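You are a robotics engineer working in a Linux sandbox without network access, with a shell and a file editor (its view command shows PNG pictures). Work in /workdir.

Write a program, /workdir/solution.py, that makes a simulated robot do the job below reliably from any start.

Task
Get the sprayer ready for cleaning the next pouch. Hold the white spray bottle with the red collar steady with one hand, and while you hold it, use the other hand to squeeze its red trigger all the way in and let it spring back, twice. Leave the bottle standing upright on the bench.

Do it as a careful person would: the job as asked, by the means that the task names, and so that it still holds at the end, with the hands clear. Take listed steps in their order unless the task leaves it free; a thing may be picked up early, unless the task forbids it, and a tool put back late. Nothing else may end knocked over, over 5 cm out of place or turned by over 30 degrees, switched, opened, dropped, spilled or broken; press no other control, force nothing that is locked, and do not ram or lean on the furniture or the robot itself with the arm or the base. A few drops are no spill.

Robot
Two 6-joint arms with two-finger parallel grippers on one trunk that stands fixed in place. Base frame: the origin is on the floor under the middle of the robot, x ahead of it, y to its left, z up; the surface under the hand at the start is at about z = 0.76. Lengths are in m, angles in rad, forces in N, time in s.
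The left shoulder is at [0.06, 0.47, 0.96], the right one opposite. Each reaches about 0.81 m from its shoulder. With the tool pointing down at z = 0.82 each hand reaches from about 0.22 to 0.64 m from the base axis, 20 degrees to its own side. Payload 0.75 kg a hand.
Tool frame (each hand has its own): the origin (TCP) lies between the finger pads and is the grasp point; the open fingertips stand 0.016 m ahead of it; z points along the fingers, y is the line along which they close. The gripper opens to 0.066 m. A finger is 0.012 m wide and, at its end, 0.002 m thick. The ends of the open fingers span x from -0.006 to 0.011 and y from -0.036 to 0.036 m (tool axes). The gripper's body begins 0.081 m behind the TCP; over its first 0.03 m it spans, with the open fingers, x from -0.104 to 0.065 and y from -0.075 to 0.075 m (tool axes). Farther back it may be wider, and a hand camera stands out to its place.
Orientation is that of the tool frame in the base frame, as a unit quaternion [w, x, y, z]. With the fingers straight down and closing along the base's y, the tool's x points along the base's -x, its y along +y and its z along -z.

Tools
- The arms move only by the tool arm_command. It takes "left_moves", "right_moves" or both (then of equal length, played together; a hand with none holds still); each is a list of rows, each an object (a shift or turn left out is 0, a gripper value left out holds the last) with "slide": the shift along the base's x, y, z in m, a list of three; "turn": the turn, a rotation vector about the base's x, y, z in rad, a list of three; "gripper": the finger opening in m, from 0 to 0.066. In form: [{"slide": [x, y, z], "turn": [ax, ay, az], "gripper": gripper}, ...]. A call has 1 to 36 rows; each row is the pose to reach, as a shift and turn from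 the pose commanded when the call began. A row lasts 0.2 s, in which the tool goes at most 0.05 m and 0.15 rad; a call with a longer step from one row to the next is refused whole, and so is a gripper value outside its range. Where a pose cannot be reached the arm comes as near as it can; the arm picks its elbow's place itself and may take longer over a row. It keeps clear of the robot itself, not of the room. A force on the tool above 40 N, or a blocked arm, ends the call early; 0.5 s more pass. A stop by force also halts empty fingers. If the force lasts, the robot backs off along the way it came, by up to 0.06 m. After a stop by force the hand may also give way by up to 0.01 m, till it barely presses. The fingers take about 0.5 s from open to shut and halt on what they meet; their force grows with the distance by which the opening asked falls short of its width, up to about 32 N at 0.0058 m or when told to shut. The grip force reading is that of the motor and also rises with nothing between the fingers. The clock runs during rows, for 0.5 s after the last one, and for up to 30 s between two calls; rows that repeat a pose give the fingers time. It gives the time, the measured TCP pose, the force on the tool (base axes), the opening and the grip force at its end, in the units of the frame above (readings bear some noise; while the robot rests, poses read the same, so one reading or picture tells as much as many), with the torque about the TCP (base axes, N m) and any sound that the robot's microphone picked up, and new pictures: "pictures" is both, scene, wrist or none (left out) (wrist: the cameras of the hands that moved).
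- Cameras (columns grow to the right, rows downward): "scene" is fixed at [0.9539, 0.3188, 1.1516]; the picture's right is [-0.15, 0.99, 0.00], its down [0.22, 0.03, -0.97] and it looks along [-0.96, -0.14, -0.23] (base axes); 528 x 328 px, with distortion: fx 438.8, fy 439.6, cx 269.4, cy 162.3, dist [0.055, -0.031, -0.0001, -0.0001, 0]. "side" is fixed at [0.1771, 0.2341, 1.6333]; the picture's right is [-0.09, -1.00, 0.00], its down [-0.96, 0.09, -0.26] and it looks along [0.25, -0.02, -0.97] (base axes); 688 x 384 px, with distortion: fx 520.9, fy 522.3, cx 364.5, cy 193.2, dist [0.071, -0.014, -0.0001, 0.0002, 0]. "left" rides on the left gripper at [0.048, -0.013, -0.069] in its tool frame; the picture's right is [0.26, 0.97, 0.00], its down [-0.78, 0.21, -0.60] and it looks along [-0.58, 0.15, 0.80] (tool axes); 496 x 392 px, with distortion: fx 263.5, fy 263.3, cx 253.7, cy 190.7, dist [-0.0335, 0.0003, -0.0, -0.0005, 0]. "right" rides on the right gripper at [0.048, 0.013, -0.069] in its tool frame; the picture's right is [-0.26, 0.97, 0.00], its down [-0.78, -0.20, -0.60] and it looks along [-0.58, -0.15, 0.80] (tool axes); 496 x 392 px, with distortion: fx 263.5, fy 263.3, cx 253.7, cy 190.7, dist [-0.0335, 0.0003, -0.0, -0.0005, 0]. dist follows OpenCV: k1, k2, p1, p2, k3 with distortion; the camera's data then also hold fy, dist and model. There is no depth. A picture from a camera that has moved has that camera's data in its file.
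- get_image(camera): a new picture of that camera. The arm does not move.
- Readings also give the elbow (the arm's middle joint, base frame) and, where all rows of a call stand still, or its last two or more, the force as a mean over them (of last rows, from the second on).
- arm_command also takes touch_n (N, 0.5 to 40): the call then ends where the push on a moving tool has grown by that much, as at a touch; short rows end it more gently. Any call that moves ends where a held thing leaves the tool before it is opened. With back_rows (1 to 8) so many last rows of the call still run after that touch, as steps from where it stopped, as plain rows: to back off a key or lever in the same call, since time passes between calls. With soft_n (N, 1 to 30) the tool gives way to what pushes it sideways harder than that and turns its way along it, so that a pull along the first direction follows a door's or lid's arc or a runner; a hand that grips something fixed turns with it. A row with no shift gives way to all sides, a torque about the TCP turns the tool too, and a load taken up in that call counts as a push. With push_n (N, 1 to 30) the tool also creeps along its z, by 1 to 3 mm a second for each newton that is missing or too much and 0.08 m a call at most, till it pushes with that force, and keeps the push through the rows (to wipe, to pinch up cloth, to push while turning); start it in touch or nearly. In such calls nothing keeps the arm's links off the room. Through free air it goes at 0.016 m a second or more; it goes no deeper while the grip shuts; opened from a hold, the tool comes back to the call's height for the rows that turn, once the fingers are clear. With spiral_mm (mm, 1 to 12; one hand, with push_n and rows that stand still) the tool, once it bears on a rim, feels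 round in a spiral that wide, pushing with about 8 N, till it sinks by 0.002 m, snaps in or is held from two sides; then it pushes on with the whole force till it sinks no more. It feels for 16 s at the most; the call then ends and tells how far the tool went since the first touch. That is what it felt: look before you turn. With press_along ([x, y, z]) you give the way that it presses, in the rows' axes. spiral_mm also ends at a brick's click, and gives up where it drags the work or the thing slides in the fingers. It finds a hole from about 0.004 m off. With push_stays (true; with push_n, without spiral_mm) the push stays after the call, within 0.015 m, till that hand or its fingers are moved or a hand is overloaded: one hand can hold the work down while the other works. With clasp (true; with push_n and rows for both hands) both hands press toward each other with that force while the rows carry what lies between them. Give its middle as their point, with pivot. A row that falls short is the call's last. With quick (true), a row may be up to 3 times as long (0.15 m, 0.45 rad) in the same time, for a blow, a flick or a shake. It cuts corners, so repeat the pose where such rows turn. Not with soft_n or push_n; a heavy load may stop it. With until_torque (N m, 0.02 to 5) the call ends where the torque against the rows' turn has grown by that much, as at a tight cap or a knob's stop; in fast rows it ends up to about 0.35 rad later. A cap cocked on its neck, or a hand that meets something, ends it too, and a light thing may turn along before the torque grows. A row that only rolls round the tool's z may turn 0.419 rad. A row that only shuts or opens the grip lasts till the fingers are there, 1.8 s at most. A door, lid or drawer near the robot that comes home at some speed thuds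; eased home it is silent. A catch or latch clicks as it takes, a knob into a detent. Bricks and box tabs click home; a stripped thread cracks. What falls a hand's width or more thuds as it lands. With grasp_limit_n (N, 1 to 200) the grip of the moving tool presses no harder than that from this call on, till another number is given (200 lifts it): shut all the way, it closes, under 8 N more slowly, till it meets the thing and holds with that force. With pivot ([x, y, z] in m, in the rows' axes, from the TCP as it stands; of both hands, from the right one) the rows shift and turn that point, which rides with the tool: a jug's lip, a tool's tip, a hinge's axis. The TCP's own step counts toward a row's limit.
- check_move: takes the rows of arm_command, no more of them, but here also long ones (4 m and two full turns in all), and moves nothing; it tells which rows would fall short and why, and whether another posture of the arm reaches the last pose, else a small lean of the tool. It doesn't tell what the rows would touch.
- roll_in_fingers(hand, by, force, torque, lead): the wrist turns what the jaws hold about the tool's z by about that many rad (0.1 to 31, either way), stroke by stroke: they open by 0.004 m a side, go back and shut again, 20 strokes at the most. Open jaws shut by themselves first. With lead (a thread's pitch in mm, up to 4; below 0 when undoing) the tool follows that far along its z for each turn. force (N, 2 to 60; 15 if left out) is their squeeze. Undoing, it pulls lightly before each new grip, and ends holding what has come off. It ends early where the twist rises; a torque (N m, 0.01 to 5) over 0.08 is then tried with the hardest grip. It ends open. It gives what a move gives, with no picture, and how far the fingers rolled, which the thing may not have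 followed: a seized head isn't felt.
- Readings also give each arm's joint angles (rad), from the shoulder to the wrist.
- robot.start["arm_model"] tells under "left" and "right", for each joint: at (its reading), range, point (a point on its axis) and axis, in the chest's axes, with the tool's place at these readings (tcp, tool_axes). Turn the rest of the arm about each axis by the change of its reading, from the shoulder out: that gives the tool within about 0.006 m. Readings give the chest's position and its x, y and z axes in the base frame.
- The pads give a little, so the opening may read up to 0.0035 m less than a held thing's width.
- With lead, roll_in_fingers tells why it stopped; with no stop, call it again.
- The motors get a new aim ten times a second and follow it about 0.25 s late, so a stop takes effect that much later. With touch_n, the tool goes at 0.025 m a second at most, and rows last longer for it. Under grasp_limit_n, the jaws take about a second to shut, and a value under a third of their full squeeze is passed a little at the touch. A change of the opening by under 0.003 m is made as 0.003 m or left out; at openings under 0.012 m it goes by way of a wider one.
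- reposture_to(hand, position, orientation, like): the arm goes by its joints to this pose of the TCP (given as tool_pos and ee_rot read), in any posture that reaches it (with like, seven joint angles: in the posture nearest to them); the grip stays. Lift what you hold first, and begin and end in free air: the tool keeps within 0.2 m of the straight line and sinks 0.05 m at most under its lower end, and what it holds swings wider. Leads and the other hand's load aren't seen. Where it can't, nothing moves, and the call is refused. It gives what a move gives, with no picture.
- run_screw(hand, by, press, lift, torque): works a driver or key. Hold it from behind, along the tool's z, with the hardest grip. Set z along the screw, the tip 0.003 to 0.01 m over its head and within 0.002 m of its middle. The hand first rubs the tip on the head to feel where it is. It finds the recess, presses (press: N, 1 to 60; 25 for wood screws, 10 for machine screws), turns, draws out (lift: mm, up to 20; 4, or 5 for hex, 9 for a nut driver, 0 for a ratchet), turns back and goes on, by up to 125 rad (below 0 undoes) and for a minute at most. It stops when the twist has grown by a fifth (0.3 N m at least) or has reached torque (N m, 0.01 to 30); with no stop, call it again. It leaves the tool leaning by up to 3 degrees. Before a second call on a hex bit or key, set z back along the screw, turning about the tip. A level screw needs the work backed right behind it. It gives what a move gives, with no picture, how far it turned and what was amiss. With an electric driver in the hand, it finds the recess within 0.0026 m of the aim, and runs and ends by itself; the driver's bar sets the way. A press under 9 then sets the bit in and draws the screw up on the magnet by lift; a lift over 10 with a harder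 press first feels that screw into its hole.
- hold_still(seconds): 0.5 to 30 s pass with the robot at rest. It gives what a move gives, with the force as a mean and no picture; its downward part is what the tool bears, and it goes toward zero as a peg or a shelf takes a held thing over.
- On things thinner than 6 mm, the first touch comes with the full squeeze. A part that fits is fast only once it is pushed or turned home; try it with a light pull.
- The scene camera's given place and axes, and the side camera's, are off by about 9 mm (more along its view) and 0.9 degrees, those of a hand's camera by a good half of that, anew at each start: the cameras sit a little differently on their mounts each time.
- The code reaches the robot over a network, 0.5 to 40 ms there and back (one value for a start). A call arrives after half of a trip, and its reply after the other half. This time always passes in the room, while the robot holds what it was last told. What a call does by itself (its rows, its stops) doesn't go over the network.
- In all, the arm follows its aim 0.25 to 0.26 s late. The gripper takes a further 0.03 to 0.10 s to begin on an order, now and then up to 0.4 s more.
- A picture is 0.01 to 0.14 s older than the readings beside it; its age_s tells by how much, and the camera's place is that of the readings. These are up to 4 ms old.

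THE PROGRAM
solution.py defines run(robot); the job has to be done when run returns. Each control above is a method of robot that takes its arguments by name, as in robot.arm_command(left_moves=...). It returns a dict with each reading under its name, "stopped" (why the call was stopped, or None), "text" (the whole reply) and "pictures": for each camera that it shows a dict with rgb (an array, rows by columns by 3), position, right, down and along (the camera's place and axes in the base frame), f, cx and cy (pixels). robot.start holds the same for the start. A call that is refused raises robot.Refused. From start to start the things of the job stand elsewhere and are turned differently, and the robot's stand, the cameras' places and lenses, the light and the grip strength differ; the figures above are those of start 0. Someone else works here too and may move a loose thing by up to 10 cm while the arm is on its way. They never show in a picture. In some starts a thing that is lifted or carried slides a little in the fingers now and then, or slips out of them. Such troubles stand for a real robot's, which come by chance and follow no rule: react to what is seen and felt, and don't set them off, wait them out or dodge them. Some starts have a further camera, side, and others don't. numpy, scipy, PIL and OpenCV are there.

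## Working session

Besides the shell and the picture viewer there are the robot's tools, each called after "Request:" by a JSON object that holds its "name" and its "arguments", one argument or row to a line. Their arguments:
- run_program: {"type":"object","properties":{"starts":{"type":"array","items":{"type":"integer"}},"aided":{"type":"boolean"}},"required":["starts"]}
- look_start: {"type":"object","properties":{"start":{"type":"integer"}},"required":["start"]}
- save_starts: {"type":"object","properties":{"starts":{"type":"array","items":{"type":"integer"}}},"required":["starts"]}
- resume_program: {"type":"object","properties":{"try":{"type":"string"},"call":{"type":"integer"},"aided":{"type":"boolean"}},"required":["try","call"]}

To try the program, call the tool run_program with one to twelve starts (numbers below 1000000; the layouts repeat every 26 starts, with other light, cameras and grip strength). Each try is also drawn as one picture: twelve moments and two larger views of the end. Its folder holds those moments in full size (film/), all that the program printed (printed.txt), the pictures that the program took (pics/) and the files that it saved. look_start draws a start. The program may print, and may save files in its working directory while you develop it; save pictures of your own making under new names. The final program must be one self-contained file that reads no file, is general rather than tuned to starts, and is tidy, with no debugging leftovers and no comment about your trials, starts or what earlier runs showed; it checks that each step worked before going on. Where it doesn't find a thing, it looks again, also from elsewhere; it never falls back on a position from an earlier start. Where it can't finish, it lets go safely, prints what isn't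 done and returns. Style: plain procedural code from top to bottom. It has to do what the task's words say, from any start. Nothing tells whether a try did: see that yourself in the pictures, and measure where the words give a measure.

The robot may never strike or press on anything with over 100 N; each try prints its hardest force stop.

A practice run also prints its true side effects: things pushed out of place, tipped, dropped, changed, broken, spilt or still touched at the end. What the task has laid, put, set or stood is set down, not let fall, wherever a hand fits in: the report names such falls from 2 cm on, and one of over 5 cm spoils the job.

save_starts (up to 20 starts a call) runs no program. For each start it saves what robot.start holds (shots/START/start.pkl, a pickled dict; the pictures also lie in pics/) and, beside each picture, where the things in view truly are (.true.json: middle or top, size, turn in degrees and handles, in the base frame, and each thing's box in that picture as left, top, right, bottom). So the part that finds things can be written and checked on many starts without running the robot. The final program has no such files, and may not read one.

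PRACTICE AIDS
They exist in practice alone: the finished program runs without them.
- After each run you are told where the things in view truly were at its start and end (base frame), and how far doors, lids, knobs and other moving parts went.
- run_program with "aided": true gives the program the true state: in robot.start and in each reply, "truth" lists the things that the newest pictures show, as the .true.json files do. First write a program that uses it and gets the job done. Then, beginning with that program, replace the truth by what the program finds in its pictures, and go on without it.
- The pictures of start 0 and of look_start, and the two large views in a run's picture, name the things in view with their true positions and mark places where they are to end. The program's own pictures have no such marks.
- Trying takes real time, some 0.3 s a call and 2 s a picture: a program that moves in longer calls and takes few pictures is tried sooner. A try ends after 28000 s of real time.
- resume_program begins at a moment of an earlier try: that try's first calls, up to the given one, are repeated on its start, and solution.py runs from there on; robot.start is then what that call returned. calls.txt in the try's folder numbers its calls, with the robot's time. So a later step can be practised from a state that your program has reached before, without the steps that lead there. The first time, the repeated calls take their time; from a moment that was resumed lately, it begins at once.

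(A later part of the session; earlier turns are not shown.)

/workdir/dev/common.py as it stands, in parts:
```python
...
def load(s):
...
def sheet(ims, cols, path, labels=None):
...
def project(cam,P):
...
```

View /workdir/runs/003_start4/film.png

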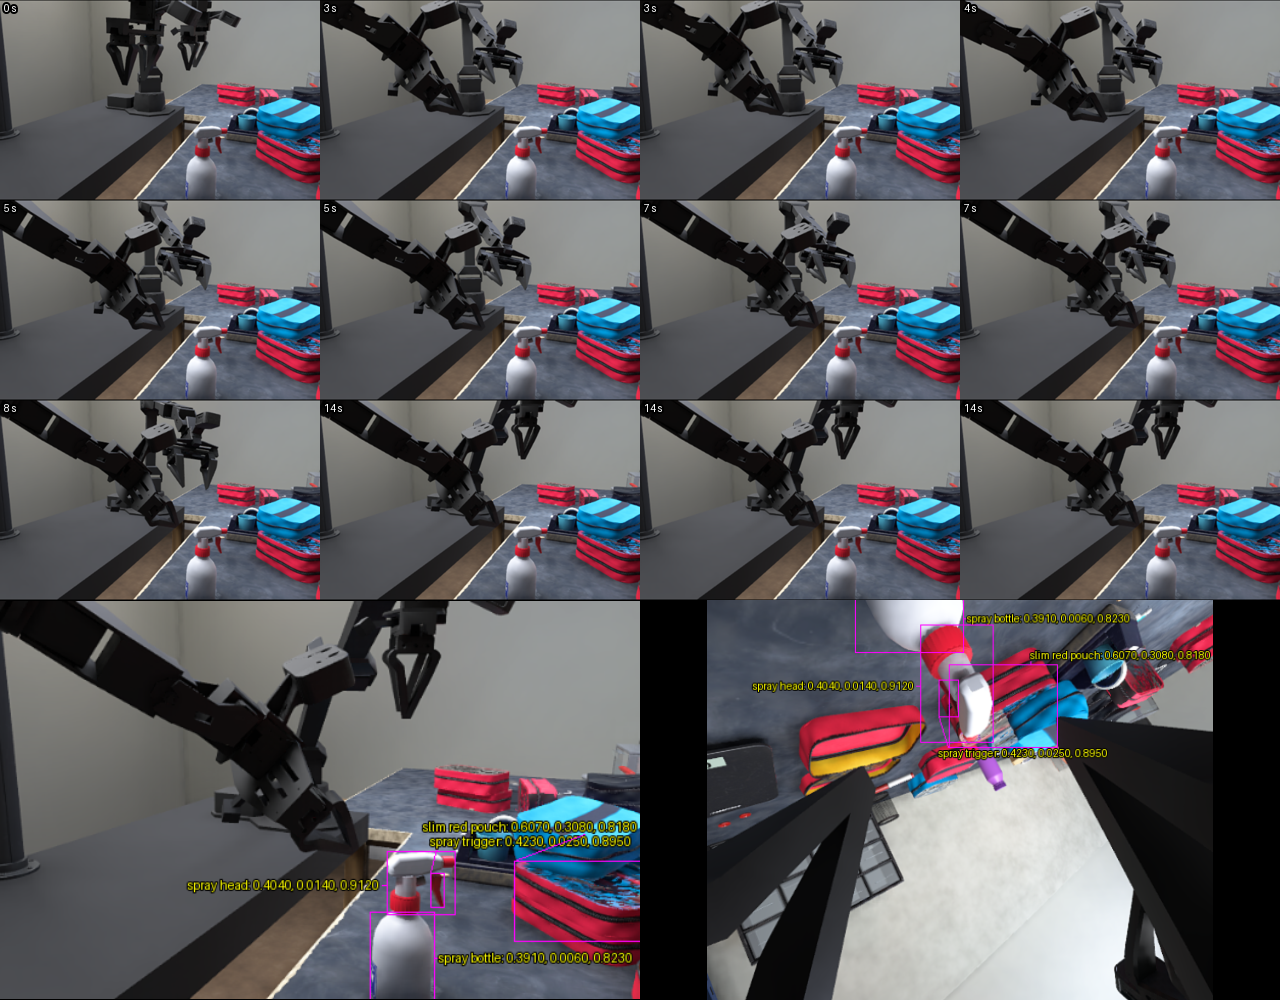

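```bash
cd /workdir; cat > dev/motion0.py <<'E'
import numpy as np, pickle
from scipy.spatial.transform import Rotation as Rot
LOG=[]
SH={'left':np.array([.06,.47,.96]),'right':np.array([.06,-.47,.96])}
L1,L2,L3,OFF=.3058,.3,.2,.196
NOW={}
def tool_R(az,pitch,roll=0):
    return Rot.from_euler('ZYZ',[az,np.pi/2+pitch,roll]).as_matrix()
def read(h,r=None):
    r=r or NOW
    q=r[h+'_ee_rot'];return np.array(r[h+'_tool_pos']),Rot.from_quat([q[1],q[2],q[3],q[0]]).as_matrix()
def ik(h,p,R,sgn):
    w=p-L3*R[:,2]-SH[h];az=np.arctan2(w[1],w[0]);r=np.hypot(w[0],w[1]);d=np.linalg.norm(w)
    if d>L1+L2: return None
    a=np.arctan2(r,w[2])-np.arccos((L1*L1+d*d-L2*L2)/(2*L1*d))
    e=np.pi-np.arccos((L1*L1+L2*L2-d*d)/(2*L1*L2))
    M=Rot.from_euler('ZY',[az,a+e]).as_matrix().T@R
    q5=sgn*np.arccos(np.clip(M[2,2],-1,1));q4=np.arctan2(sgn*M[1,2],sgn*M[0,2]);q6=np.arctan2(sgn*M[2,1],-sgn*M[2,0])
    s=1 if h=='right' else -1
    return np.array([s*az,a-OFF,0,e+OFF,s*q4,q5,s*q6])
def note(tag,r,goals):
    NOW.update(r);LOG.append((tag,r))
    for h,(pc,Rc) in goals.items():
        p,R=read(h)
        print(len(LOG),tag,h,'t',r['time'],'err',np.round((p-pc)*1000,1),np.round(np.degrees(Rot.from_matrix(Rc.T@R).as_rotvec()),1),'F',r[h+'_ft_force'],'w',r[h+'_grip_width'],r[h+'_grasp_force'],np.round(r[h+'_joint angles'],2),r['stopped'])
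    for l in r['text'].split('\n'):
        if not l.startswith(('time','left_','right_','chest','left joints allow','right joints allow')): print('   >>',l)
    s=''
    for t in r.get('truth',[]):
        if t['name']=='spray bottle': s+=f"    bottle {t['centre']} {t['yaw']} {t['tilt']}"
        if t['name']=='spray trigger': s+=f"    trigger {t['now']}"
    if s: print(s)
    return r
def repost(robot,h,p,R,sgn,tag='repost'):
    q=Rot.from_matrix(R).as_quat();j=ik(h,p,R,sgn);print('   ik',np.round(j,2))
    return note(tag,robot.reposture_to(hand=h,position=list(p),orientation=[q[3],q[0],q[1],q[2]],like=j.tolist()),{h:(p,R)})
def go(robot,goals,grip={},step=.02,turn=.1,hold=1,tag='go',**kw):
    n=1;D={}
    for h,(pc,Rc) in goals.items():
        p,R=read(h);D[h]=pc-p,Rot.from_matrix(Rc@R.T).as_rotvec()
        n=max(n,int(np.ceil(max(np.linalg.norm(D[h][0])/step,np.linalg.norm(D[h][1])/turn))))
    a={}
    for h,(dp,dr) in D.items():
        a[h+'_moves']=[{'slide':(dp*min(1,i/n)).tolist(),'turn':(dr*min(1,i/n)).tolist(),**({'gripper':grip[h]} if h in grip else {})} for i in range(1,n+1+hold)]
    return note(tag,robot.arm_command(**a,**kw),goals)
def save():
    pickle.dump([(t,dict(r)) for t,r in LOG],open('log.pkl','wb'))
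E
cat dev/motion0.py > solution.py; cat >> solution.py <<'E'
def run(robot):
    NOW.update(robot.start)
    b=[t for t in robot.start['truth'] if t['name']=='spray bottle'][0]
    B=np.array(b['centre']);yaw=np.radians(b['yaw']);u=np.array([np.cos(yaw),np.sin(yaw),0])
    S=B+0.015*u;S[2]=0.897
    H=B.copy();H[2]=0.83
    azs=yaw-np.pi/2;azh=np.arctan2(*(B-SH['right'])[1::-1])
    def P(C,az,back,up,pitch,roll=0): return C-back*np.array([np.cos(az),np.sin(az),0])+[0,0,up],tool_R(az,np.radians(pitch),roll)
    repost(robot,'left',*P(S,azs,.16,.1,10),-1)
    repost(robot,'right',*P(H,azh,.18,.15,25),-1)
    go(robot,{'left':P(S,azs,.12,0,10),'right':P(H,azh,.14,.02,25)},pictures='both')
    go(robot,{'left':P(S,azs,.12,0,10),'right':P(H,azh,.14,.02,25)})
    go(robot,{'left':P(S,azs,.12,0,10),'right':P(H,azh,.14,.02,25)})
    go(robot,{'left':P(S,azs,.07,0,10),'right':P(H,azh,.11,.01,25)},pictures='both')
    go(robot,{'left':P(S,azs,.04,0,10),'right':P(H,azh,.075,.0,25)},pictures='both')
    go(robot,{'left':P(S,azs,.04,0.03,35)},pictures='both')
    go(robot,{'left':P(S,azs-.7,.06,0.03,25)},pictures='wrist')
    go(robot,{'left':P(S,azs-1.2,.08,0.04,25)},pictures='wrist')
    go(robot,{'left':P(S,azs,.12,0.12,25)},pictures='wrist')
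    repost(robot,'left',*P(S,azs,.08,.13,70),1)
    go(robot,{'left':P(S,azs,.01,0.085,70)},pictures='both')
    go(robot,{'left':P(S,azs,.01,0.085,70,1.5)},pictures='both')
    save()
E
```

```text
(no output)
```

Request:
{"name": "run_program", "arguments": {
  "starts": [4],
  "aided": true
}}

```text
start 4: the program ran to its end; ended at 30 s after 14 calls; force stops 0; side effects: none; picture: runs/004_start4/film.png
truly, at the start (base frame, m): spray bottle middle [0.391, 0.006, 0.823], turned 31.0 degrees; spray trigger middle [0.423, 0.025, 0.895], turned to -0.0 degrees (shut 0.0, open 20.0); spray head middle [0.404, 0.014, 0.912], turned 31.0 degrees; teal plastic cup middle [0.458, 0.462, 0.831], turned -90.0 degrees; slim red pouch middle [0.607, 0.308, 0.818]; wooden toggle middle [0.371, 0.457, 0.762], turned -152.0 degrees; deep teal pouch middle [0.598, 0.432, 0.87]; slim red pouch middle [0.607, 0.308, 0.779]; tape roll on its spool middle [0.474, 0.519, 0.842], turned 94.0 degrees
truly, at the end (base frame, m): spray bottle middle [0.391, 0.006, 0.823], turned 31.0 degrees; spray trigger middle [0.423, 0.025, 0.895], turned to -0.0 degrees (shut 0.0, open 20.0); spray head middle [0.404, 0.014, 0.912], turned 31.0 degrees; kitchen scale tare button middle [0.684, -0.225, 0.779], slid to -0.0 (shut 0.0, open 0.002); slim red pouch middle [0.607, 0.308, 0.818]; slim red pouch middle [0.607, 0.308, 0.779]; kitchen scale middle [0.77, -0.17, 0.769], turned -90.0 degrees; yellow-lined red pouch middle [0.773, 0.062, 0.772]
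truly, parts that move: spray trigger turns from 0 (shut) to 20 (open) degrees: -0 at the start, -0 to -0 on the way, -0 at the end; kitchen scale tare button slides from 0 (shut) to 2 (open) mm: -0 at the start, -0 to -0 on the way, -0 at the end
 0.0 [ 0.96  0.37  0.    2.45  0.   -0.82  0.  ] None
    bottle [0.391, 0.006, 0.823] 31.0 0    trigger -0.0
5 go left t 10.4 err [-0.5 -0.6 -2.1] [-0.   0.1 -0. ] F [-5.1, 7.8, 2.9] w 0.066 0.0 [ 0.8   0.38  0.    2.45 -0.26 -1.1   0.08] None
5 go right t 10.4 err [ 0.  -0.1 -0.8] [-0.1  0.2 -0.1] F [-6.5, -7.0, 2.9] w 0.066 0.1 [ 0.96  0.37  0.    2.45  0.   -0.81  0.  ] None
    bottle [0.391, 0.006, 0.823] 31.0 0    trigger -0.0
6 go left t 11.7 err [0.3 0.9 1.1] [-0.1 -0.1  0.4] F [-7.7, 10.3, 6.5] w 0.066 0.1 [ 0.83  0.44  0.    2.27 -0.24 -0.98  0.09] None
6 go right t 11.7 err [ 0.6 -0.5  0.4] [ 0.1  0.1 -0. ] F [-7.3, -8.1, 5.9] w 0.066 0.1 [ 0.96  0.44  0.    2.34 -0.   -0.77  0.  ] None
    bottle [0.391, 0.006, 0.823] 31.0 0    trigger -0.0
7 go left t 12.9 err [-0.4  0.6 -1.3] [ 0.5  0.1 -0.1] F [-7.9, 10.5, 6.4] w 0.066 0.1 [ 0.85  0.5   0.    2.15 -0.24 -0.92  0.12] None
7 go right t 12.9 err [ 1.1 -1.2 -0.8] [0.1 0.1 0. ] F [-5.1, -9.7, 5.2] w 0.066 0.1 [ 0.96  0.53  0.    2.2   0.   -0.72 -0.  ] None
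    bottle [0.391, 0.006, 0.823] 31.0 0    trigger -0.0
8 go left t 14.7 err [ -1.4   0.6 -21.7] [ 0.4  2.1 -0.5] F [2.1, 0.6, -7.2] w 0.066 0.0 [ 0.87  0.32  0.    1.99 -1.06 -0.16  0.97] None
    bottle [0.391, 0.006, 0.823] 31.0 0    trigger -0.0
9 go left t 17.1 err [ 0.3 -3.4 19.9] [-0.3 -2.3 -0.3] F [-16.2, 7.1, 2.0] w 0.066 0.1 [ 0.52  0.49  0.    1.69 -1.72 -1.06  1.08] None
    bottle [0.391, 0.006, 0.823] 31.0 0    trigger -0.0
10 go left t 19.1 err [ 1.  -1.6  0.3] [ 0.1 -0.7 -0.1] F [-27.4, 12.0, 0.7] w 0.066 0.0 [ 0.46  0.91  0.    0.92 -2.03 -1.64  1.25] None
    bottle [0.391, 0.006, 0.823] 31.0 0    trigger -0.0
11 go left t 22.4 err [ 4.5 -1.4 -6.3] [-0.1  1.6  0.7] F [12.5, -9.4, -2.9] w 0.066 0.0 [ 0.8  -0.1   0.    2.25 -1.09 -0.22  0.97] None
    bottle [0.391, 0.006, 0.823] 31.0 0    trigger -0.0
   ik [ 0.89  0.23  0.    1.43  0.05  1.14 -0.15]
12 repost left t 24.7 err [ 0.4  3.5 -6.6] [-0.3  0.8 -0.4] F [-11.4, 14.6, -6.2] w 0.066 0.0 [ 0.89  0.23  0.    1.44  0.04  1.14 -0.15] None
    bottle [0.391, 0.006, 0.823] 31.0 0    trigger -0.0
13 go left t 26.4 err [-1.3  0.7 -2.3] [0.3 0.4 0.3] F [-13.4, 17.6, -4.0] w 0.066 0.0 [ 0.91  0.5   0.    1.17  0.05  1.14 -0.14] None
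    bottle [0.391, 0.006, 0.823] 31.0 0    trigger -0.0
14 go left t 30.2 err [-0.9 -2.3  0.4] [ 1.2 -1.  -0.2] F [-11.9, 15.9, -5.0] w 0.066 0.0 [ 0.91  0.52  0.    1.12  0.06  1.18 -1.64] None
    bottle [0.391, 0.006, 0.823] 31.0 0    trigger -0.0
```

```bash
cd /workdir; head -14 runs/004_start4/printed.txt; cd dev; python3 -c "
from common import *
L=pickle.load(open('../runs/004_start4/log.pkl','rb'))
ims=[];lab=[]
for i,(t,r) in enumerate(L):
    for c in ('left','right'):
        if c in r['pictures']: ims.append(r['pictures'][c]['rgb'][::-1,::-1]);lab.append(f'{i} {c}')
sheet(ims,4,'/tmp/a.png',lab)
"
```

```text
   ik [ 0.75 -0.1   0.    2.56 -0.41 -0.75  0.26]
1 repost left t 3.4 err [  1.   -1.5 -12.6] [ 0.1  1.9 -0.4] F [9.0, -12.5, -6.4] w 0.066 0.1 [ 0.76 -0.07  0.    2.55 -0.41 -0.74  0.26] None
    bottle [0.391, 0.006, 0.823] 31.0 0    trigger -0.0
   ik [ 0.96 -0.21  0.    2.52  0.   -0.3  -0.  ]
2 repost right t 6.3 err [  0.3   0.4 -10.9] [ 0.2  1.7 -0. ] F [6.4, 12.2, -2.1] w 0.066 0.1 [ 0.97 -0.18  0.    2.51  0.03 -0.3  -0.02] None
    bottle [0.391, 0.006, 0.823] 31.0 0    trigger -0.0
3 go left t 8.5 err [-2.4  4.4  8. ] [-0.4 -0.7  0.1] F [-6.4, 8.5, 9.3] w 0.066 0.0 [ 0.8   0.35  0.    2.47 -0.25 -1.09  0.08] None
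3 go right t 8.5 err [-3.8 -4.3  6. ] [-0.2 -0.7  0.1] F [-6.1, -6.4, 8.8] w 0.066 0.1 [ 0.96  0.34  0.    2.48  0.   -0.82  0.  ] None
    bottle [0.391, 0.006, 0.823] 31.0 0    trigger -0.0
4 go left t 9.4 err [0.3 0.  1.1] [ 0.  -0.5  0. ] F [-6.9, 8.5, 6.5] w 0.066 0.0 [ 0.8   0.38  0.    2.45 -0.26 -1.1   0.08] None
4 go right t 9.4 err [-0.2  0.6  0.7] [-0.  -0.5  0.1] F [-7.2, -9.5, 5.9] w 0.066 0.0 [ 0.96  0.37  0.    2.45  0.   -0.82  0.  ] None
    bottle [0.391, 0.006, 0.823] 31.0 0    trigger -0.0
5 go left t 10.4 err [-0.5 -0.6 -2.1] [-0.   0.1 -0. ] F [-5.1, 7.8, 2.9] w 0.066 0.0 [ 0.8   0.38  0.    2.45 -0.26 -1.1   0.08] None
5 go right t 10.4 err [ 0.  -0.1 -0.8] [-0.1  0.2 -0.1] F [-6.5, -7.0, 2.9] w 0.066 0.1 [ 0.96  0.37  0.    2.45  0.   -0.81  0.  ] None
```

View /tmp/a.png

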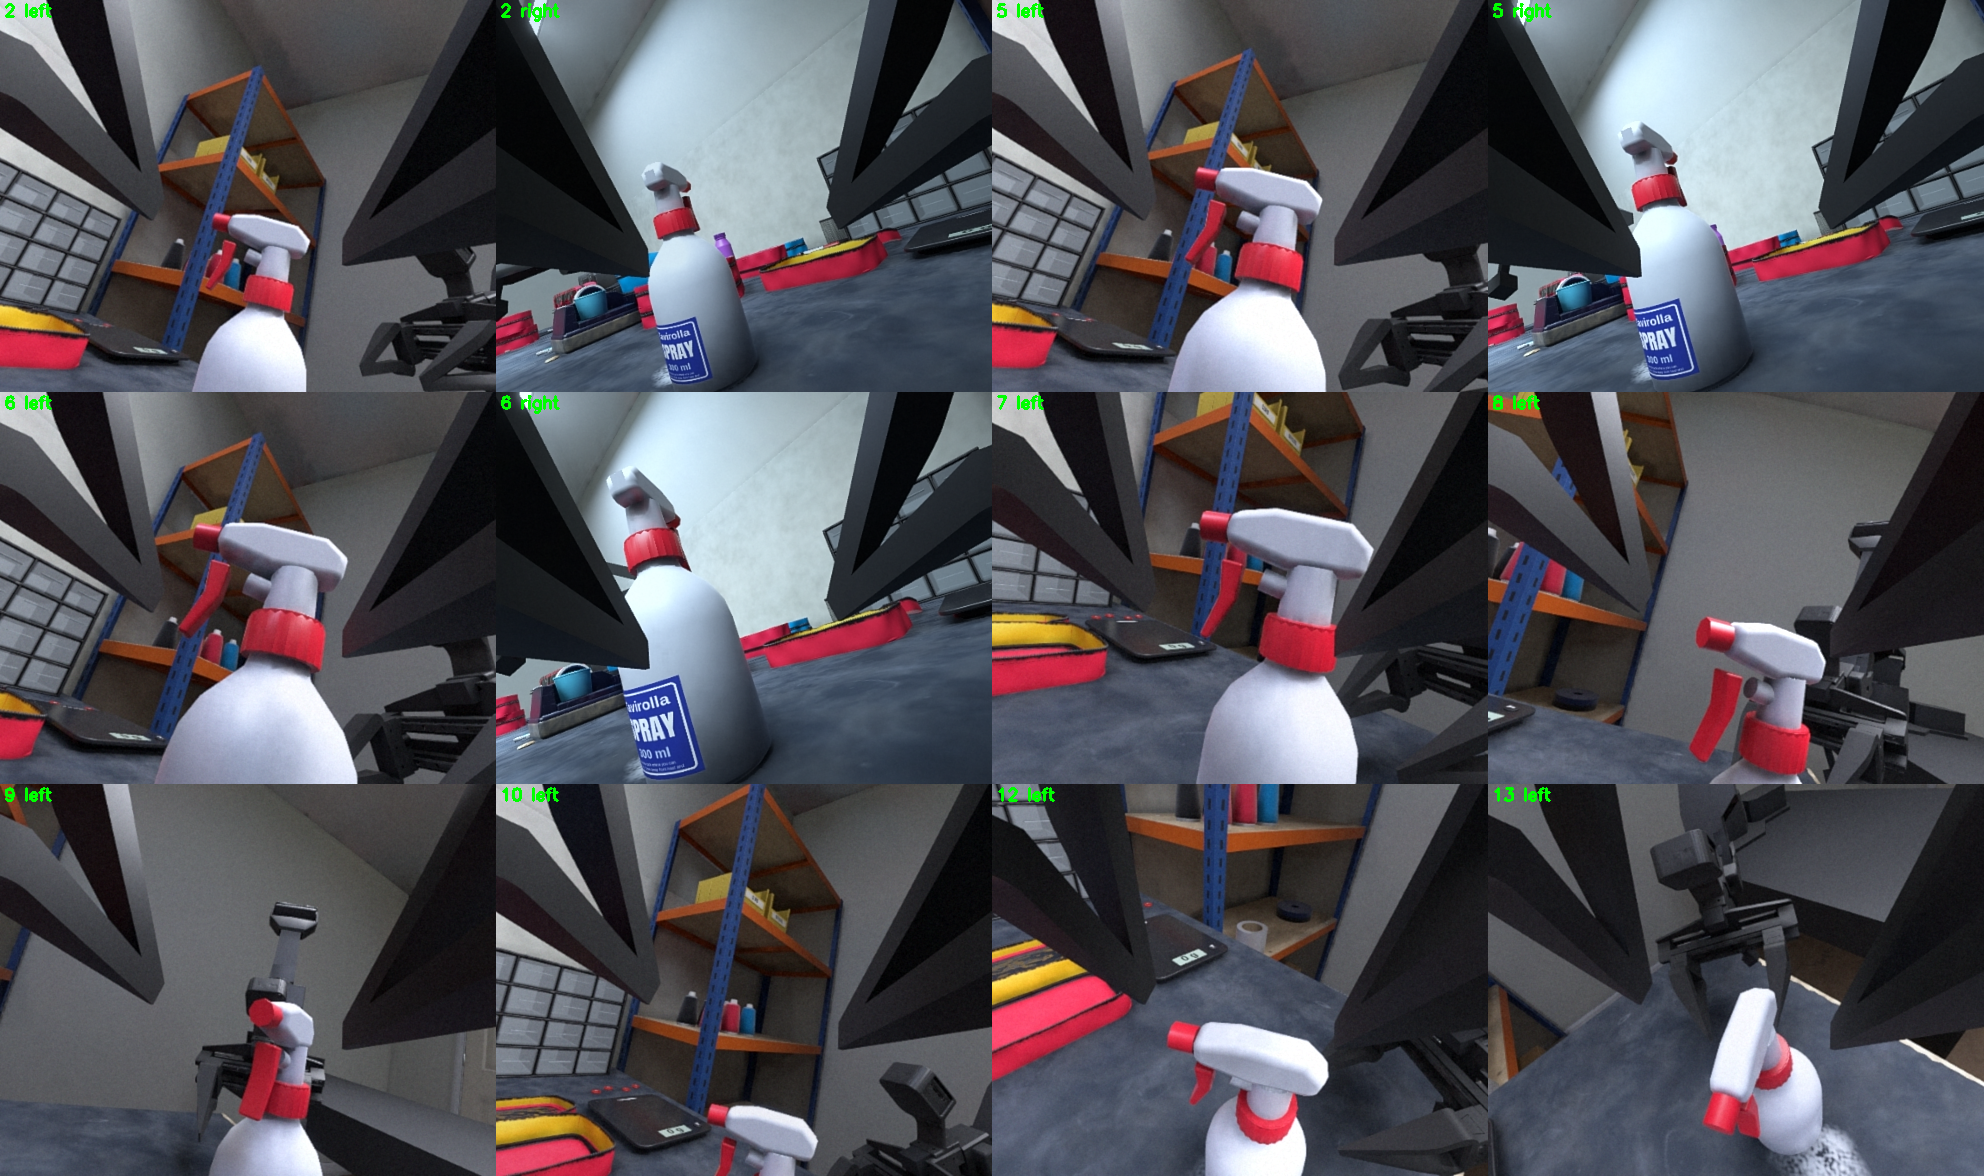

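```bash
cd /workdir/dev; python3 -c "
from common import *
L=pickle.load(open('../runs/004_start4/log.pkl','rb'))
B=np.array([.391,.006,.76]);a=np.radians(31);u=np.array([np.cos(a),np.sin(a),0])
ims=[]
for i in (7,5):
    c=L[i][1]['pictures']['left']
    S=7000
    U,Z=np.meshgrid(np.arange(-.05,.075,1/S),np.arange(.19,.06,-1/S))
    P=B+U.reshape(-1,1)*u+Z.reshape(-1,1)*[0,0,1]
    uv=project(c,P).reshape(*U.shape,2).astype(np.float32)
    im=cv2.remap(c['rgb'],uv[...,0],uv[...,1],cv2.INTER_CUBIC)
    for x in range(-50,75,10):
        X=int((x+50)*S/1000);cv2.line(im,(X,0),(X,2000),(0,160,0),1);cv2.putText(im,str(x),(X,12),0,.4,(255,255,0))
    for z in range(60,190,10):
        X=int((190-z)*S/1000);cv2.line(im,(0,X),(2000,X),(0,160,0),1);cv2.putText(im,str(z),(0,X),0,.4,(255,255,0))
    ims.append(im)
sheet(ims,2,'/tmp/a.png')
"
```

```text
(no output)
```

View /tmp/a.png

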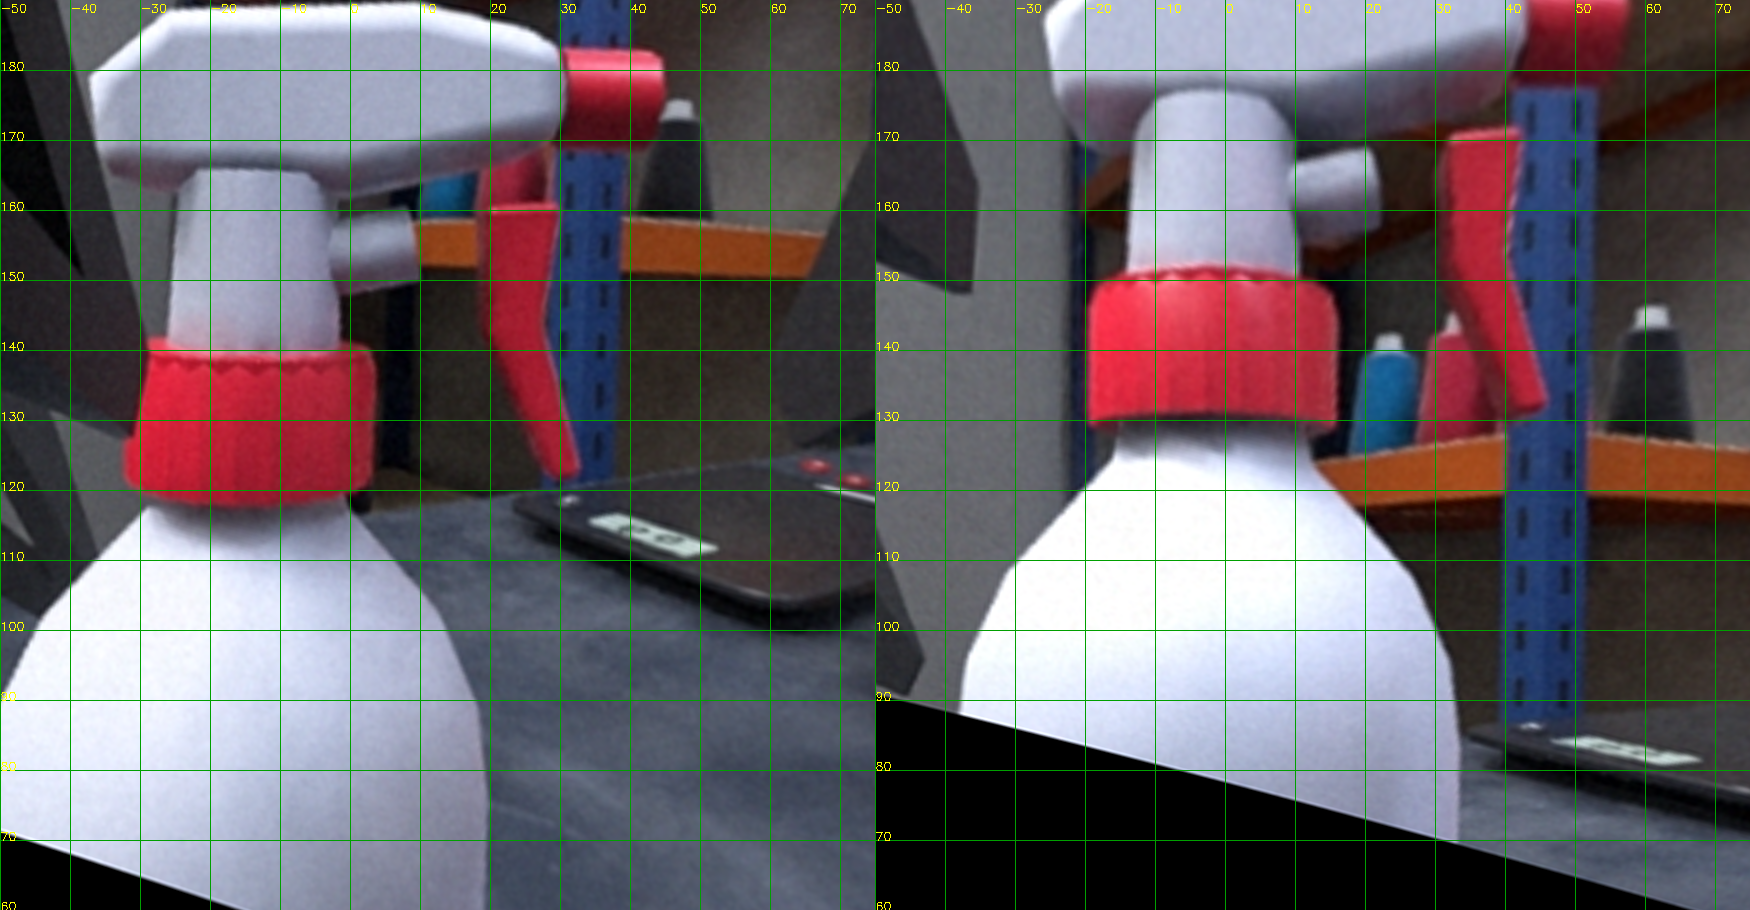

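```bash
cd /workdir/dev; cat > vis0.py <<'E'
import numpy as np, cv2
from scipy.spatial import ConvexHull
from scipy.spatial.transform import Rotation as Rot
WHITE,RED,BLACK=1,2,3
SHAPE=dict(
 body=[[30,0],[33.3,5],[33.3,72],[32,85],[26.5,97],[14,108]],
 throat=[[14,108],[13,111]],
 collar=[[17,111],[17,128],[15.5,130]],
 neck=[[11.7,130],[10.5,153]],
 head=[[-22,7,157,168],[-12,11,152,176],[12,11,152,177],[32,10,155,175],[44,6.5,159,171]],
 nozzle=[[44,6.5,165],[57,6.2,165]],
 pump=[[8,5.5,144],[23,5.5,145]],
 trig=[[150.5,32.5,42,6],[133,33,40.5,6],[113,41.5,45.5,6]],
 e=[[.5]])
def turned(profile,n=32):
    a=np.linspace(0,2*np.pi,n,endpoint=False)
    return np.array([(r*np.cos(t),r*np.sin(t),z) for r,z in profile for t in a])
def lofted(sections,power):
    a=np.linspace(0,2*np.pi,16,endpoint=False)+np.pi/16
    c,s=[np.sign(f(a))*np.abs(f(a))**power for f in (np.cos,np.sin)]
    return np.array([(u,w*x,(lo+hi)/2+(hi-lo)/2*y) for u,w,lo,hi in sections for x,y in zip(c,s)])
def slab(levels):
    return np.array([(u,s*w,z) for z,a,b,w in levels for u in (a,b) for s in (-1,1)])
def verts(S):
    rod=lambda L:lofted([(u,r,z-r,z+r) for u,r,z in L],1)
    return [(WHITE,turned(S['body'])),(WHITE,turned([S['body'][-1],[S['throat'][1][0],S['collar'][0][1]]])),(RED,turned(S['collar'])),(WHITE,turned([[S['neck'][0][0],S['collar'][-1][1]],S['neck'][1]])),
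      (WHITE,lofted(S['head'],S['e'][0][0])),(RED,rod(S['nozzle'])),(WHITE,rod(S['pump'])),(RED,slab(S['trig'][:2])),(RED,slab(S['trig'][1:]))]
def solid(col,p):
    return col,p,np.unique(np.round(ConvexHull(p).equations,6),axis=0)
def build(S): return [solid(c,p/1000) for c,p in verts(S)]
def axes(cam):
    u,_,v=np.linalg.svd(np.array([cam['right'],cam['down'],cam['along']]));return u@v
def project(cam,P):
    q=(np.atleast_2d(P)-cam['position'])@np.array([cam['right'],cam['down'],cam['along']]).T
    xy=q[:,:2]/np.maximum(q[:,2:],.01)
    r2=np.minimum((xy**2).sum(1,keepdims=True),2.5)
    k=cam.get('dist',(0,0))
    return xy*(1+k[0]*r2+k[1]*r2*r2)*[cam['f'],cam.get('fy',cam['f'])]+[cam['cx'],cam['cy']]
def outline(model,cam,R,t,spacing):
    eye=R.T@(cam['position']-t)
    X=[];T=[];own=[];idx=[]
    for k,(col,p,_) in enumerate(model):
        d=p-eye;w=d.mean(0);w/=np.linalg.norm(w)
        a=np.cross(w,[.3,.5,.8]);a/=np.linalg.norm(a)
        flat=np.c_[d@a,d@np.cross(w,a)]/np.maximum(d@w,1e-3)[:,None]
        h=cv2.convexHull(flat.astype(np.float32),returnPoints=False).ravel();h=np.r_[h,h[0]]
        run=np.r_[0,np.cumsum(np.linalg.norm(np.diff(flat[h],axis=0),axis=1))]*(d@w).mean()
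        s=np.interp(np.arange(spacing/2,run[-1],spacing),run,np.arange(len(h)));i=s.astype(int);f=(s-i)[:,None]
        X.append(p[h[i]]*(1-f)+p[h[i+1]]*f);T.append(p[h[i+1]]-p[h[i]]);own+=[k]*len(s);idx.append(np.c_[h[i],h[i+1],f])
    X=np.vstack(X);T=np.vstack(T);own=np.array(own);idx=np.vstack(idx)
    out=np.cross(T,X-eye);out/=np.linalg.norm(out,axis=1,keepdims=True)
    ray=X+.0004*out-eye
    depth=np.full(len(X),np.inf);beyond=np.zeros(len(X),int)
    for k,(col,p,eq) in enumerate(model):
        den=ray@eq[:,:3].T;tt=-(eq[:,:3]@eye+eq[:,3])/(den+1e-12)
        t0=np.where(den<0,tt,0).max(1);t1=np.where(den>0,tt,np.inf).min(1)
        hit=(t0<t1)&(t0<depth)&(own!=k);depth[hit]=t0[hit];beyond[hit]=col
    col=np.array([m[0] for m in model])[own]
    ok=((depth-1)*np.linalg.norm(ray,axis=1)>-.0008)&(beyond!=col)
    X,out=X[ok],out[ok]
    uv=project(cam,X@R.T+t);tg=project(cam,(X+T[ok]*1e-3)@R.T+t)-uv
    n=np.c_[tg[:,1],-tg[:,0]];n/=np.linalg.norm(n,axis=1,keepdims=True)+1e-12
    return X,uv,n,col[ok],beyond[ok],own[ok],idx[ok]
def layers(rgb):
    f=cv2.GaussianBlur(rgb.astype(np.float32),(0,0),.7)
    r,g,b=f[...,0],f[...,1],f[...,2]
    red=(r-g-1.5*np.maximum(g-b,0)-.5*np.maximum(b-g,0))
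    return np.dstack([f,red])
def edges(L,uv,n,col,beyond,reach):
    s=np.arange(-reach-3,reach+3.01,.5)
    P=(uv[:,None]+s[None,:,None]*n[:,None]).astype(np.float32)
    v=cv2.remap(L,P[...,0],P[...,1],cv2.INTER_LINEAR,borderMode=cv2.BORDER_CONSTANT,borderValue=(np.nan,)*4)
    inner,a,b=v[:,:-12],v[:,4:-8],v[:,8:-4]
    redin=np.clip((inner[...,3]/(inner[...,0]+15)-.2)/.2,0,1)
    g=np.linalg.norm((a-b)[...,:3],axis=2)/1.7
    dr=(a-b)[...,3]
    sc=np.where((col==RED)[:,None],dr*redin,np.where((beyond==RED)[:,None],-dr,g)*(1-redin))
    sc=np.nan_to_num(sc);s=s[6:-6]
    peak=(sc[:,1:-1]>=sc[:,:-2])&(sc[:,1:-1]>sc[:,2:])&(sc[:,1:-1]>6)&(sc[:,:-2]>0)&(sc[:,2:]>0)
    val=peak*np.sqrt(np.clip(sc[:,1:-1],0,80))*np.exp(-.5*(s[1:-1]/reach)**2)
    j=val.argmax(1)+1;i=np.arange(len(j))
    l,c,r=sc[i,j-1],sc[i,j],sc[i,j+1]
    return s[j]+.25*(l-r)/np.minimum(l-2*c+r,-1e-6)*(val.max(1)>0),np.clip(c/25,0,1)*(val.max(1)>0),np.isfinite(v[:,len(s)//2+6,0])
def refine(model,cam,L,R,t,centre,spacing=.002,sig=(.05,.05,.15),reaches=(8,6,4,3,2,2)):
    R0=R.copy()
    for reach in reaches:
        X,uv,n,col,beyond,own,idx=outline(model,cam,R,t,spacing)
        off,w,seen=edges(L,uv,n,col,beyond,reach)
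        goal=uv+off[:,None]*n
        for _ in range(4):
            W=X@R.T+t;c=R@centre+t;p=project(cam,W)
            G=np.stack([((project(cam,W+1e-5*e)-p)*n).sum(1)/1e-5 for e in np.eye(3)],1)
            J=np.c_[G,np.cross(W-c,G)];res=((goal-p)*n).sum(1)
            k=w/(1+(res/(.3*reach))**2)**2/4
            P=np.diag(np.r_[[1/.03**2]*3,1/np.square(sig)])
            d=np.linalg.solve(J.T@(J*k[:,None])+P,J.T@(k*res)-P@np.r_[0,0,0,Rot.from_matrix(R@R0.T).as_rotvec()])
            R=Rot.from_rotvec(d[3:]).as_matrix()@R;t=c+d[:3]-R@centre
    good=(w>0)&(np.abs(res)<1)
    return R,t,good.sum()/max(seen.sum(),1),(goal,n,w,own,idx,res)
def draw(model,cam,R,t,z=2):
    im=cv2.resize(cam['rgb'],None,fx=z,fy=z,interpolation=cv2.INTER_CUBIC)
    o=outline(model,cam,R,t,.0012)
    for p,c in zip(o[1],o[3]): cv2.circle(im,tuple(int(v) for v in np.round((p+.5)*z-.5)),1,(0,255,0) if c==WHITE else (0,255,255),-1)
    return im
E
cat > t1.py <<'E'
from common import sheet
from vis0 import *
import pickle
L=pickle.load(open('../runs/004_start4/log.pkl','rb'))
M=build(SHAPE)
clicks={(2,'left'):(269,295),(2,'right'):(178,221),(5,'left'):(278,267),(5,'right'):(170,191),(6,'left'):(284,249),(6,'right'):(158,156),(7,'left'):(306,253),(8,'left'):(286,358),(9,'left'):(284,317),(12,'left'):(275,337),(13,'left'):(278,282)}
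C=np.array([0,0,.12]);V=[]
for (i,h),c in clicks.items():
    cam=L[i][1]['pictures'][h];R=Rot.from_euler('z',31,degrees=True).as_matrix();t=np.array([.391,.006,.76])
    uv=np.array([495-c[0],391-c[1]])
    for _ in range(8):
        e=uv-project(cam,t+C)[0];t=t+(e[0]*cam['right']+e[1]*cam['down'])/cam['f']*((t+C-cam['position'])@cam['along'])
    La=layers(cam['rgb'])
    R,t,q,d=refine(M,cam,La,R,t,C,reaches=(14,10,8,6,4,3,3))
    V.append([cam,La,R,t]);print(i,h,q)
from scipy.optimize import least_squares
keys=list(SHAPE);x0=np.concatenate([np.ravel(SHAPE[k]) for k in keys]).astype(float)
def unp(x):
    S={};o=0
    for k in keys:
        a=np.array(SHAPE[k]);S[k]=x[o:o+a.size].reshape(a.shape);o+=a.size
    return S
sg=unp(np.full(len(x0),2.));sg['body'][0,1]=.01;sg['body'][1:3,0]=.1;sg['e'][:]=.2;sg['head'][2,3]=.3
sg=np.concatenate([sg[k].ravel() for k in keys])
x=x0.copy()
for it in range(6):
    M=build(unp(x));D=[]
    for v in V:
        v[2],v[3],q,d=refine(M,v[0],v[1],v[2],v[3],C,spacing=.0015,reaches=(5,4) if it<3 else (3,2));D.append(d);print(round(q,2),end=' ')
    def f(y):
        vs=verts(unp(y[:len(x0)]));o=np.cumsum([0]+[len(p) for _,p in vs]);A=np.vstack([p for _,p in vs])/1000;out=[(y[:len(x0)]-x0)/sg]
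        for k,(v,(goal,n,w,own,idx,_)) in enumerate(zip(V,D)):
            d=y[len(x0)+6*k:][:6];X=A[o[own]+idx[:,0].astype(int)]*(1-idx[:,2:])+A[o[own]+idx[:,1].astype(int)]*idx[:,2:]
            r=((project(v[0],(X-C)@(Rot.from_rotvec(d[3:]/100).as_matrix()@v[2]).T+v[2]@C+v[3]+d[:3]/1000)-goal)*n).sum(1)
            out.append(np.sqrt(w)*np.sign(r)*np.sqrt(np.log1p(r*r)))
        return np.concatenate(out)
    s=least_squares(f,np.r_[x,np.zeros(6*len(V))],max_nfev=12);x=s.x[:len(x0)];print(s.cost)
for k,a in unp(x).items(): print(k,np.round(a,1).tolist())
M=build(unp(x));ims=[]
pickle.dump(unp(x),open('shape.pkl','wb'))
for v,k in zip(V,clicks):
    R,t,q,d=refine(M,*v,C,reaches=(3,2,2))
    print(k,round(q,2),np.round((R@C+t-[.391,.006,.88])*1000,1),np.round(Rot.from_matrix(R).as_euler('zyx',degrees=True),1))
    im=draw(M,v[0],R,t)[::-1,::-1];c=clicks[k];x_=min(max(2*c[0]-250,0),992-450)
    ims.append(im[184:,x_:x_+450])
sheet([ims[i] for i in (3,4,5,6,7,8,9,10)],4,'/tmp/a.png')
E
time python3 t1.py
```

```text
2 left 0.6455223880597015
2 right 0.5845070422535211
5 left 0.55859375
5 right 0.524822695035461
6 left 0.5263157894736842
6 right 0.46863468634686345
7 left 0.5161290322580645
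8 left 0.5636363636363636
9 left 0.6132596685082873
12 left 0.6348547717842323
13 left 0.7354260089686099
0.63 0.54 0.54 0.52 0.49 0.44 0.51 0.56 0.68 0.65 0.72 555.0061609608634
0.92 0.55 0.82 0.56 0.77 0.51 0.84 0.89 0.92 0.87 0.94 477.82132730908893
0.93 0.54 0.87 0.56 0.86 0.52 0.89 0.9 0.92 0.91 0.95 461.51154150822487
0.94 0.54 0.86 0.54 0.87 0.52 0.89 0.9 0.94 0.91 0.97 273.75731426154454
0.94 0.57 0.87 0.54 0.88 0.52 0.88 0.89 0.96 0.9 0.96 266.76207854523244
0.93 0.56 0.87 0.55 0.87 0.53 0.88 0.89 0.96 0.9 0.97 265.694431812014
body [[25.3, 0.0], [33.3, 4.7], [33.5, 72.0], [32.1, 82.7], [27.0, 93.8], [13.8, 108.4]]
throat [[14.0, 108.0], [12.5, 111.0]]
collar [[16.4, 113.3], [16.7, 128.0], [15.7, 130.6]]
neck [[11.6, 130.0], [10.7, 153.1]]
head [[-20.4, 8.1, 153.5, 167.3], [-11.4, 9.7, 150.4, 174.8], [17.7, 9.4, 152.3, 176.8], [33.1, 9.3, 156.3, 174.3], [39.5, 7.6, 158.7, 171.3]]
nozzle [[40.4, 6.7, 165.3], [52.2, 6.7, 165.3]]
pump [[8.4, 5.5, 142.3], [21.5, 5.1, 145.1]]
trig [[150.6, 31.4, 39.5, 5.7], [134.5, 31.4, 37.8, 5.6], [115.5, 40.2, 43.7, 5.7]]
e [[0.6]]
(2, 'left') 0.95 [-4.9  6.9 16.3] [32.4 -0.8 -1.9]
(2, 'right') 0.56 [-24.1  29.7   0. ] [35.1 -3.2 -0.3]
(5, 'left') 0.88 [-5.6  6.3 14.1] [33.1 -0.7 -2.2]
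(5, 'right') 0.54 [-24.   26.8   1.2] [35.3 -3.1 -0.5]
(6, 'left') 0.86 [-6.4  6.  12.7] [32.3 -0.7 -2.5]
(6, 'right') 0.52 [-23.5  23.3   2.4] [34.8 -3.  -1.1]
(7, 'left') 0.88 [-14.6  -1.6  10.4] [31.9  1.3 -1.6]
(8, 'left') 0.9 [-16.7   5.4  12.8] [30.1  1.7 -1.4]
(9, 'left') 0.94 [-15.   12.3  13. ] [29.7  1.8 -0.4]
(12, 'left') 0.92 [ -3.  -10.7   9.2] [31.8 -0.6 -2.3]
(13, 'left') 0.97 [-4.4 -7.7  7.8] [32.2 -0.9 -2.1]
real	0m33.933s
user	0m45.237s
sys	0m0.560s
```

View /tmp/a.png

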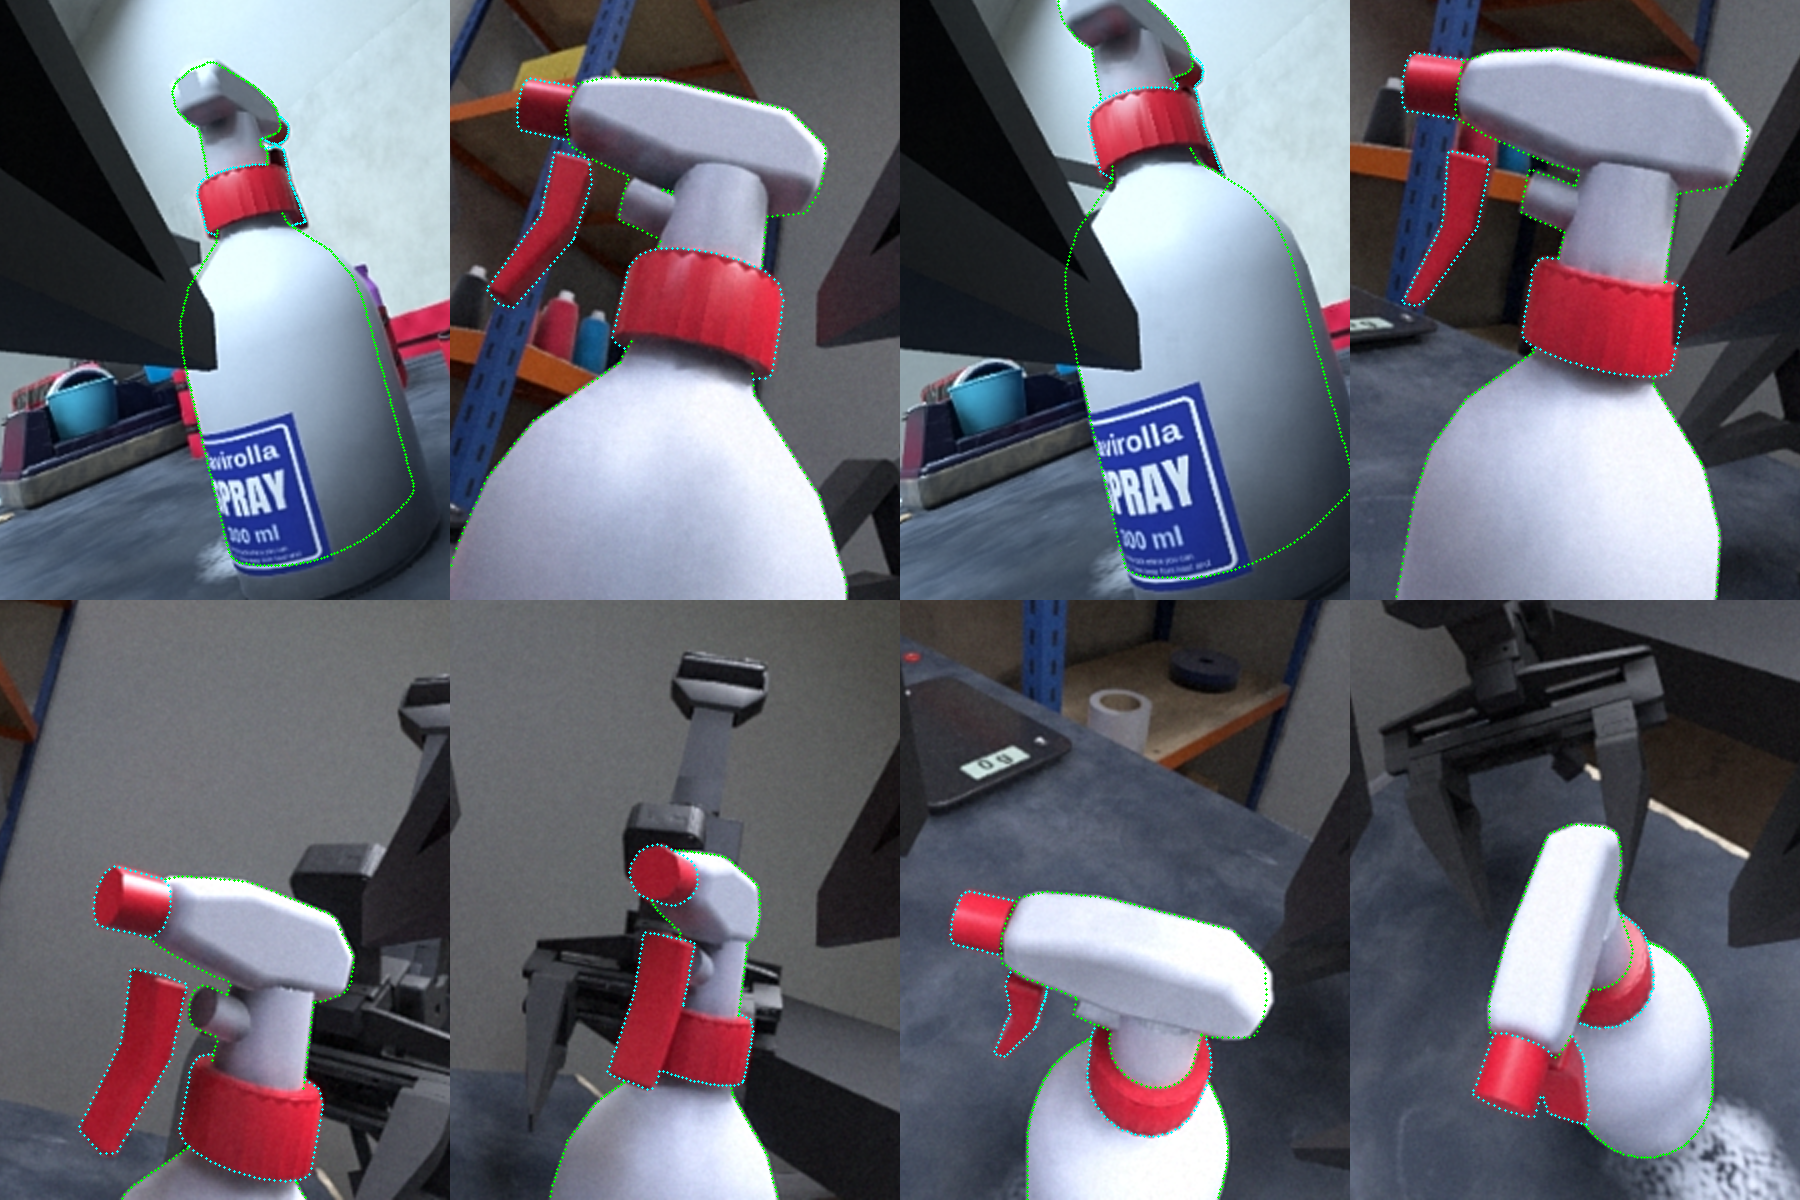

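```bash
cd /workdir/dev; cat > t2.py <<'E'
from common import sheet
from vis0 import *
from motion0 import read
import pickle
L=pickle.load(open('../runs/004_start4/log.pkl','rb'))
ims=[]
for h in ('left','right'):
    rs=[r for _,r in L if h in r['pictures']]
    m=np.mean([r['pictures'][h]['rgb'] for r in rs],0)
    m=(np.clip(m/140,0,1)**.7*255).astype(np.uint8)
    im=cv2.resize(m,None,fx=2,fy=2,interpolation=cv2.INTER_CUBIC)
    p,R=read(h,rs[0]);cam=rs[0]['pictures'][h]
    print(R.T@(cam['position']-p),np.round(axes(cam)@R,4))
    for y in(-.034,.034):
        for x,z in((-.006,.016),(.006,.016),(0,0),(0,-.02)):
            cv2.circle(im,tuple(int(v) for v in project(cam,p+R@[x,y,z])[0]*2),3,(0,255,0),-1)
    for x in range(0,500,50): cv2.putText(im,'|'+str(x),(2*x-2,12),0,.4,(255,255,0));cv2.putText(im,'_'+str(x),(0,2*x),0,.4,(255,255,0))
    ims.append(im)
sheet(ims,2,'/tmp/a.png')
E
python3 t2.py
```

```text
[ 0.04756788 -0.0130692  -0.06975495] [[ 0.2572  0.9664  0.0015]
 [-0.776   0.2074 -0.5957]
 [-0.5759  0.152   0.8032]]
[ 0.04783799  0.01314462 -0.06960342] [[-0.2581  0.9661  0.0015]
 [-0.7753 -0.2062 -0.5969]
 [-0.5764 -0.1552  0.8023]]
```

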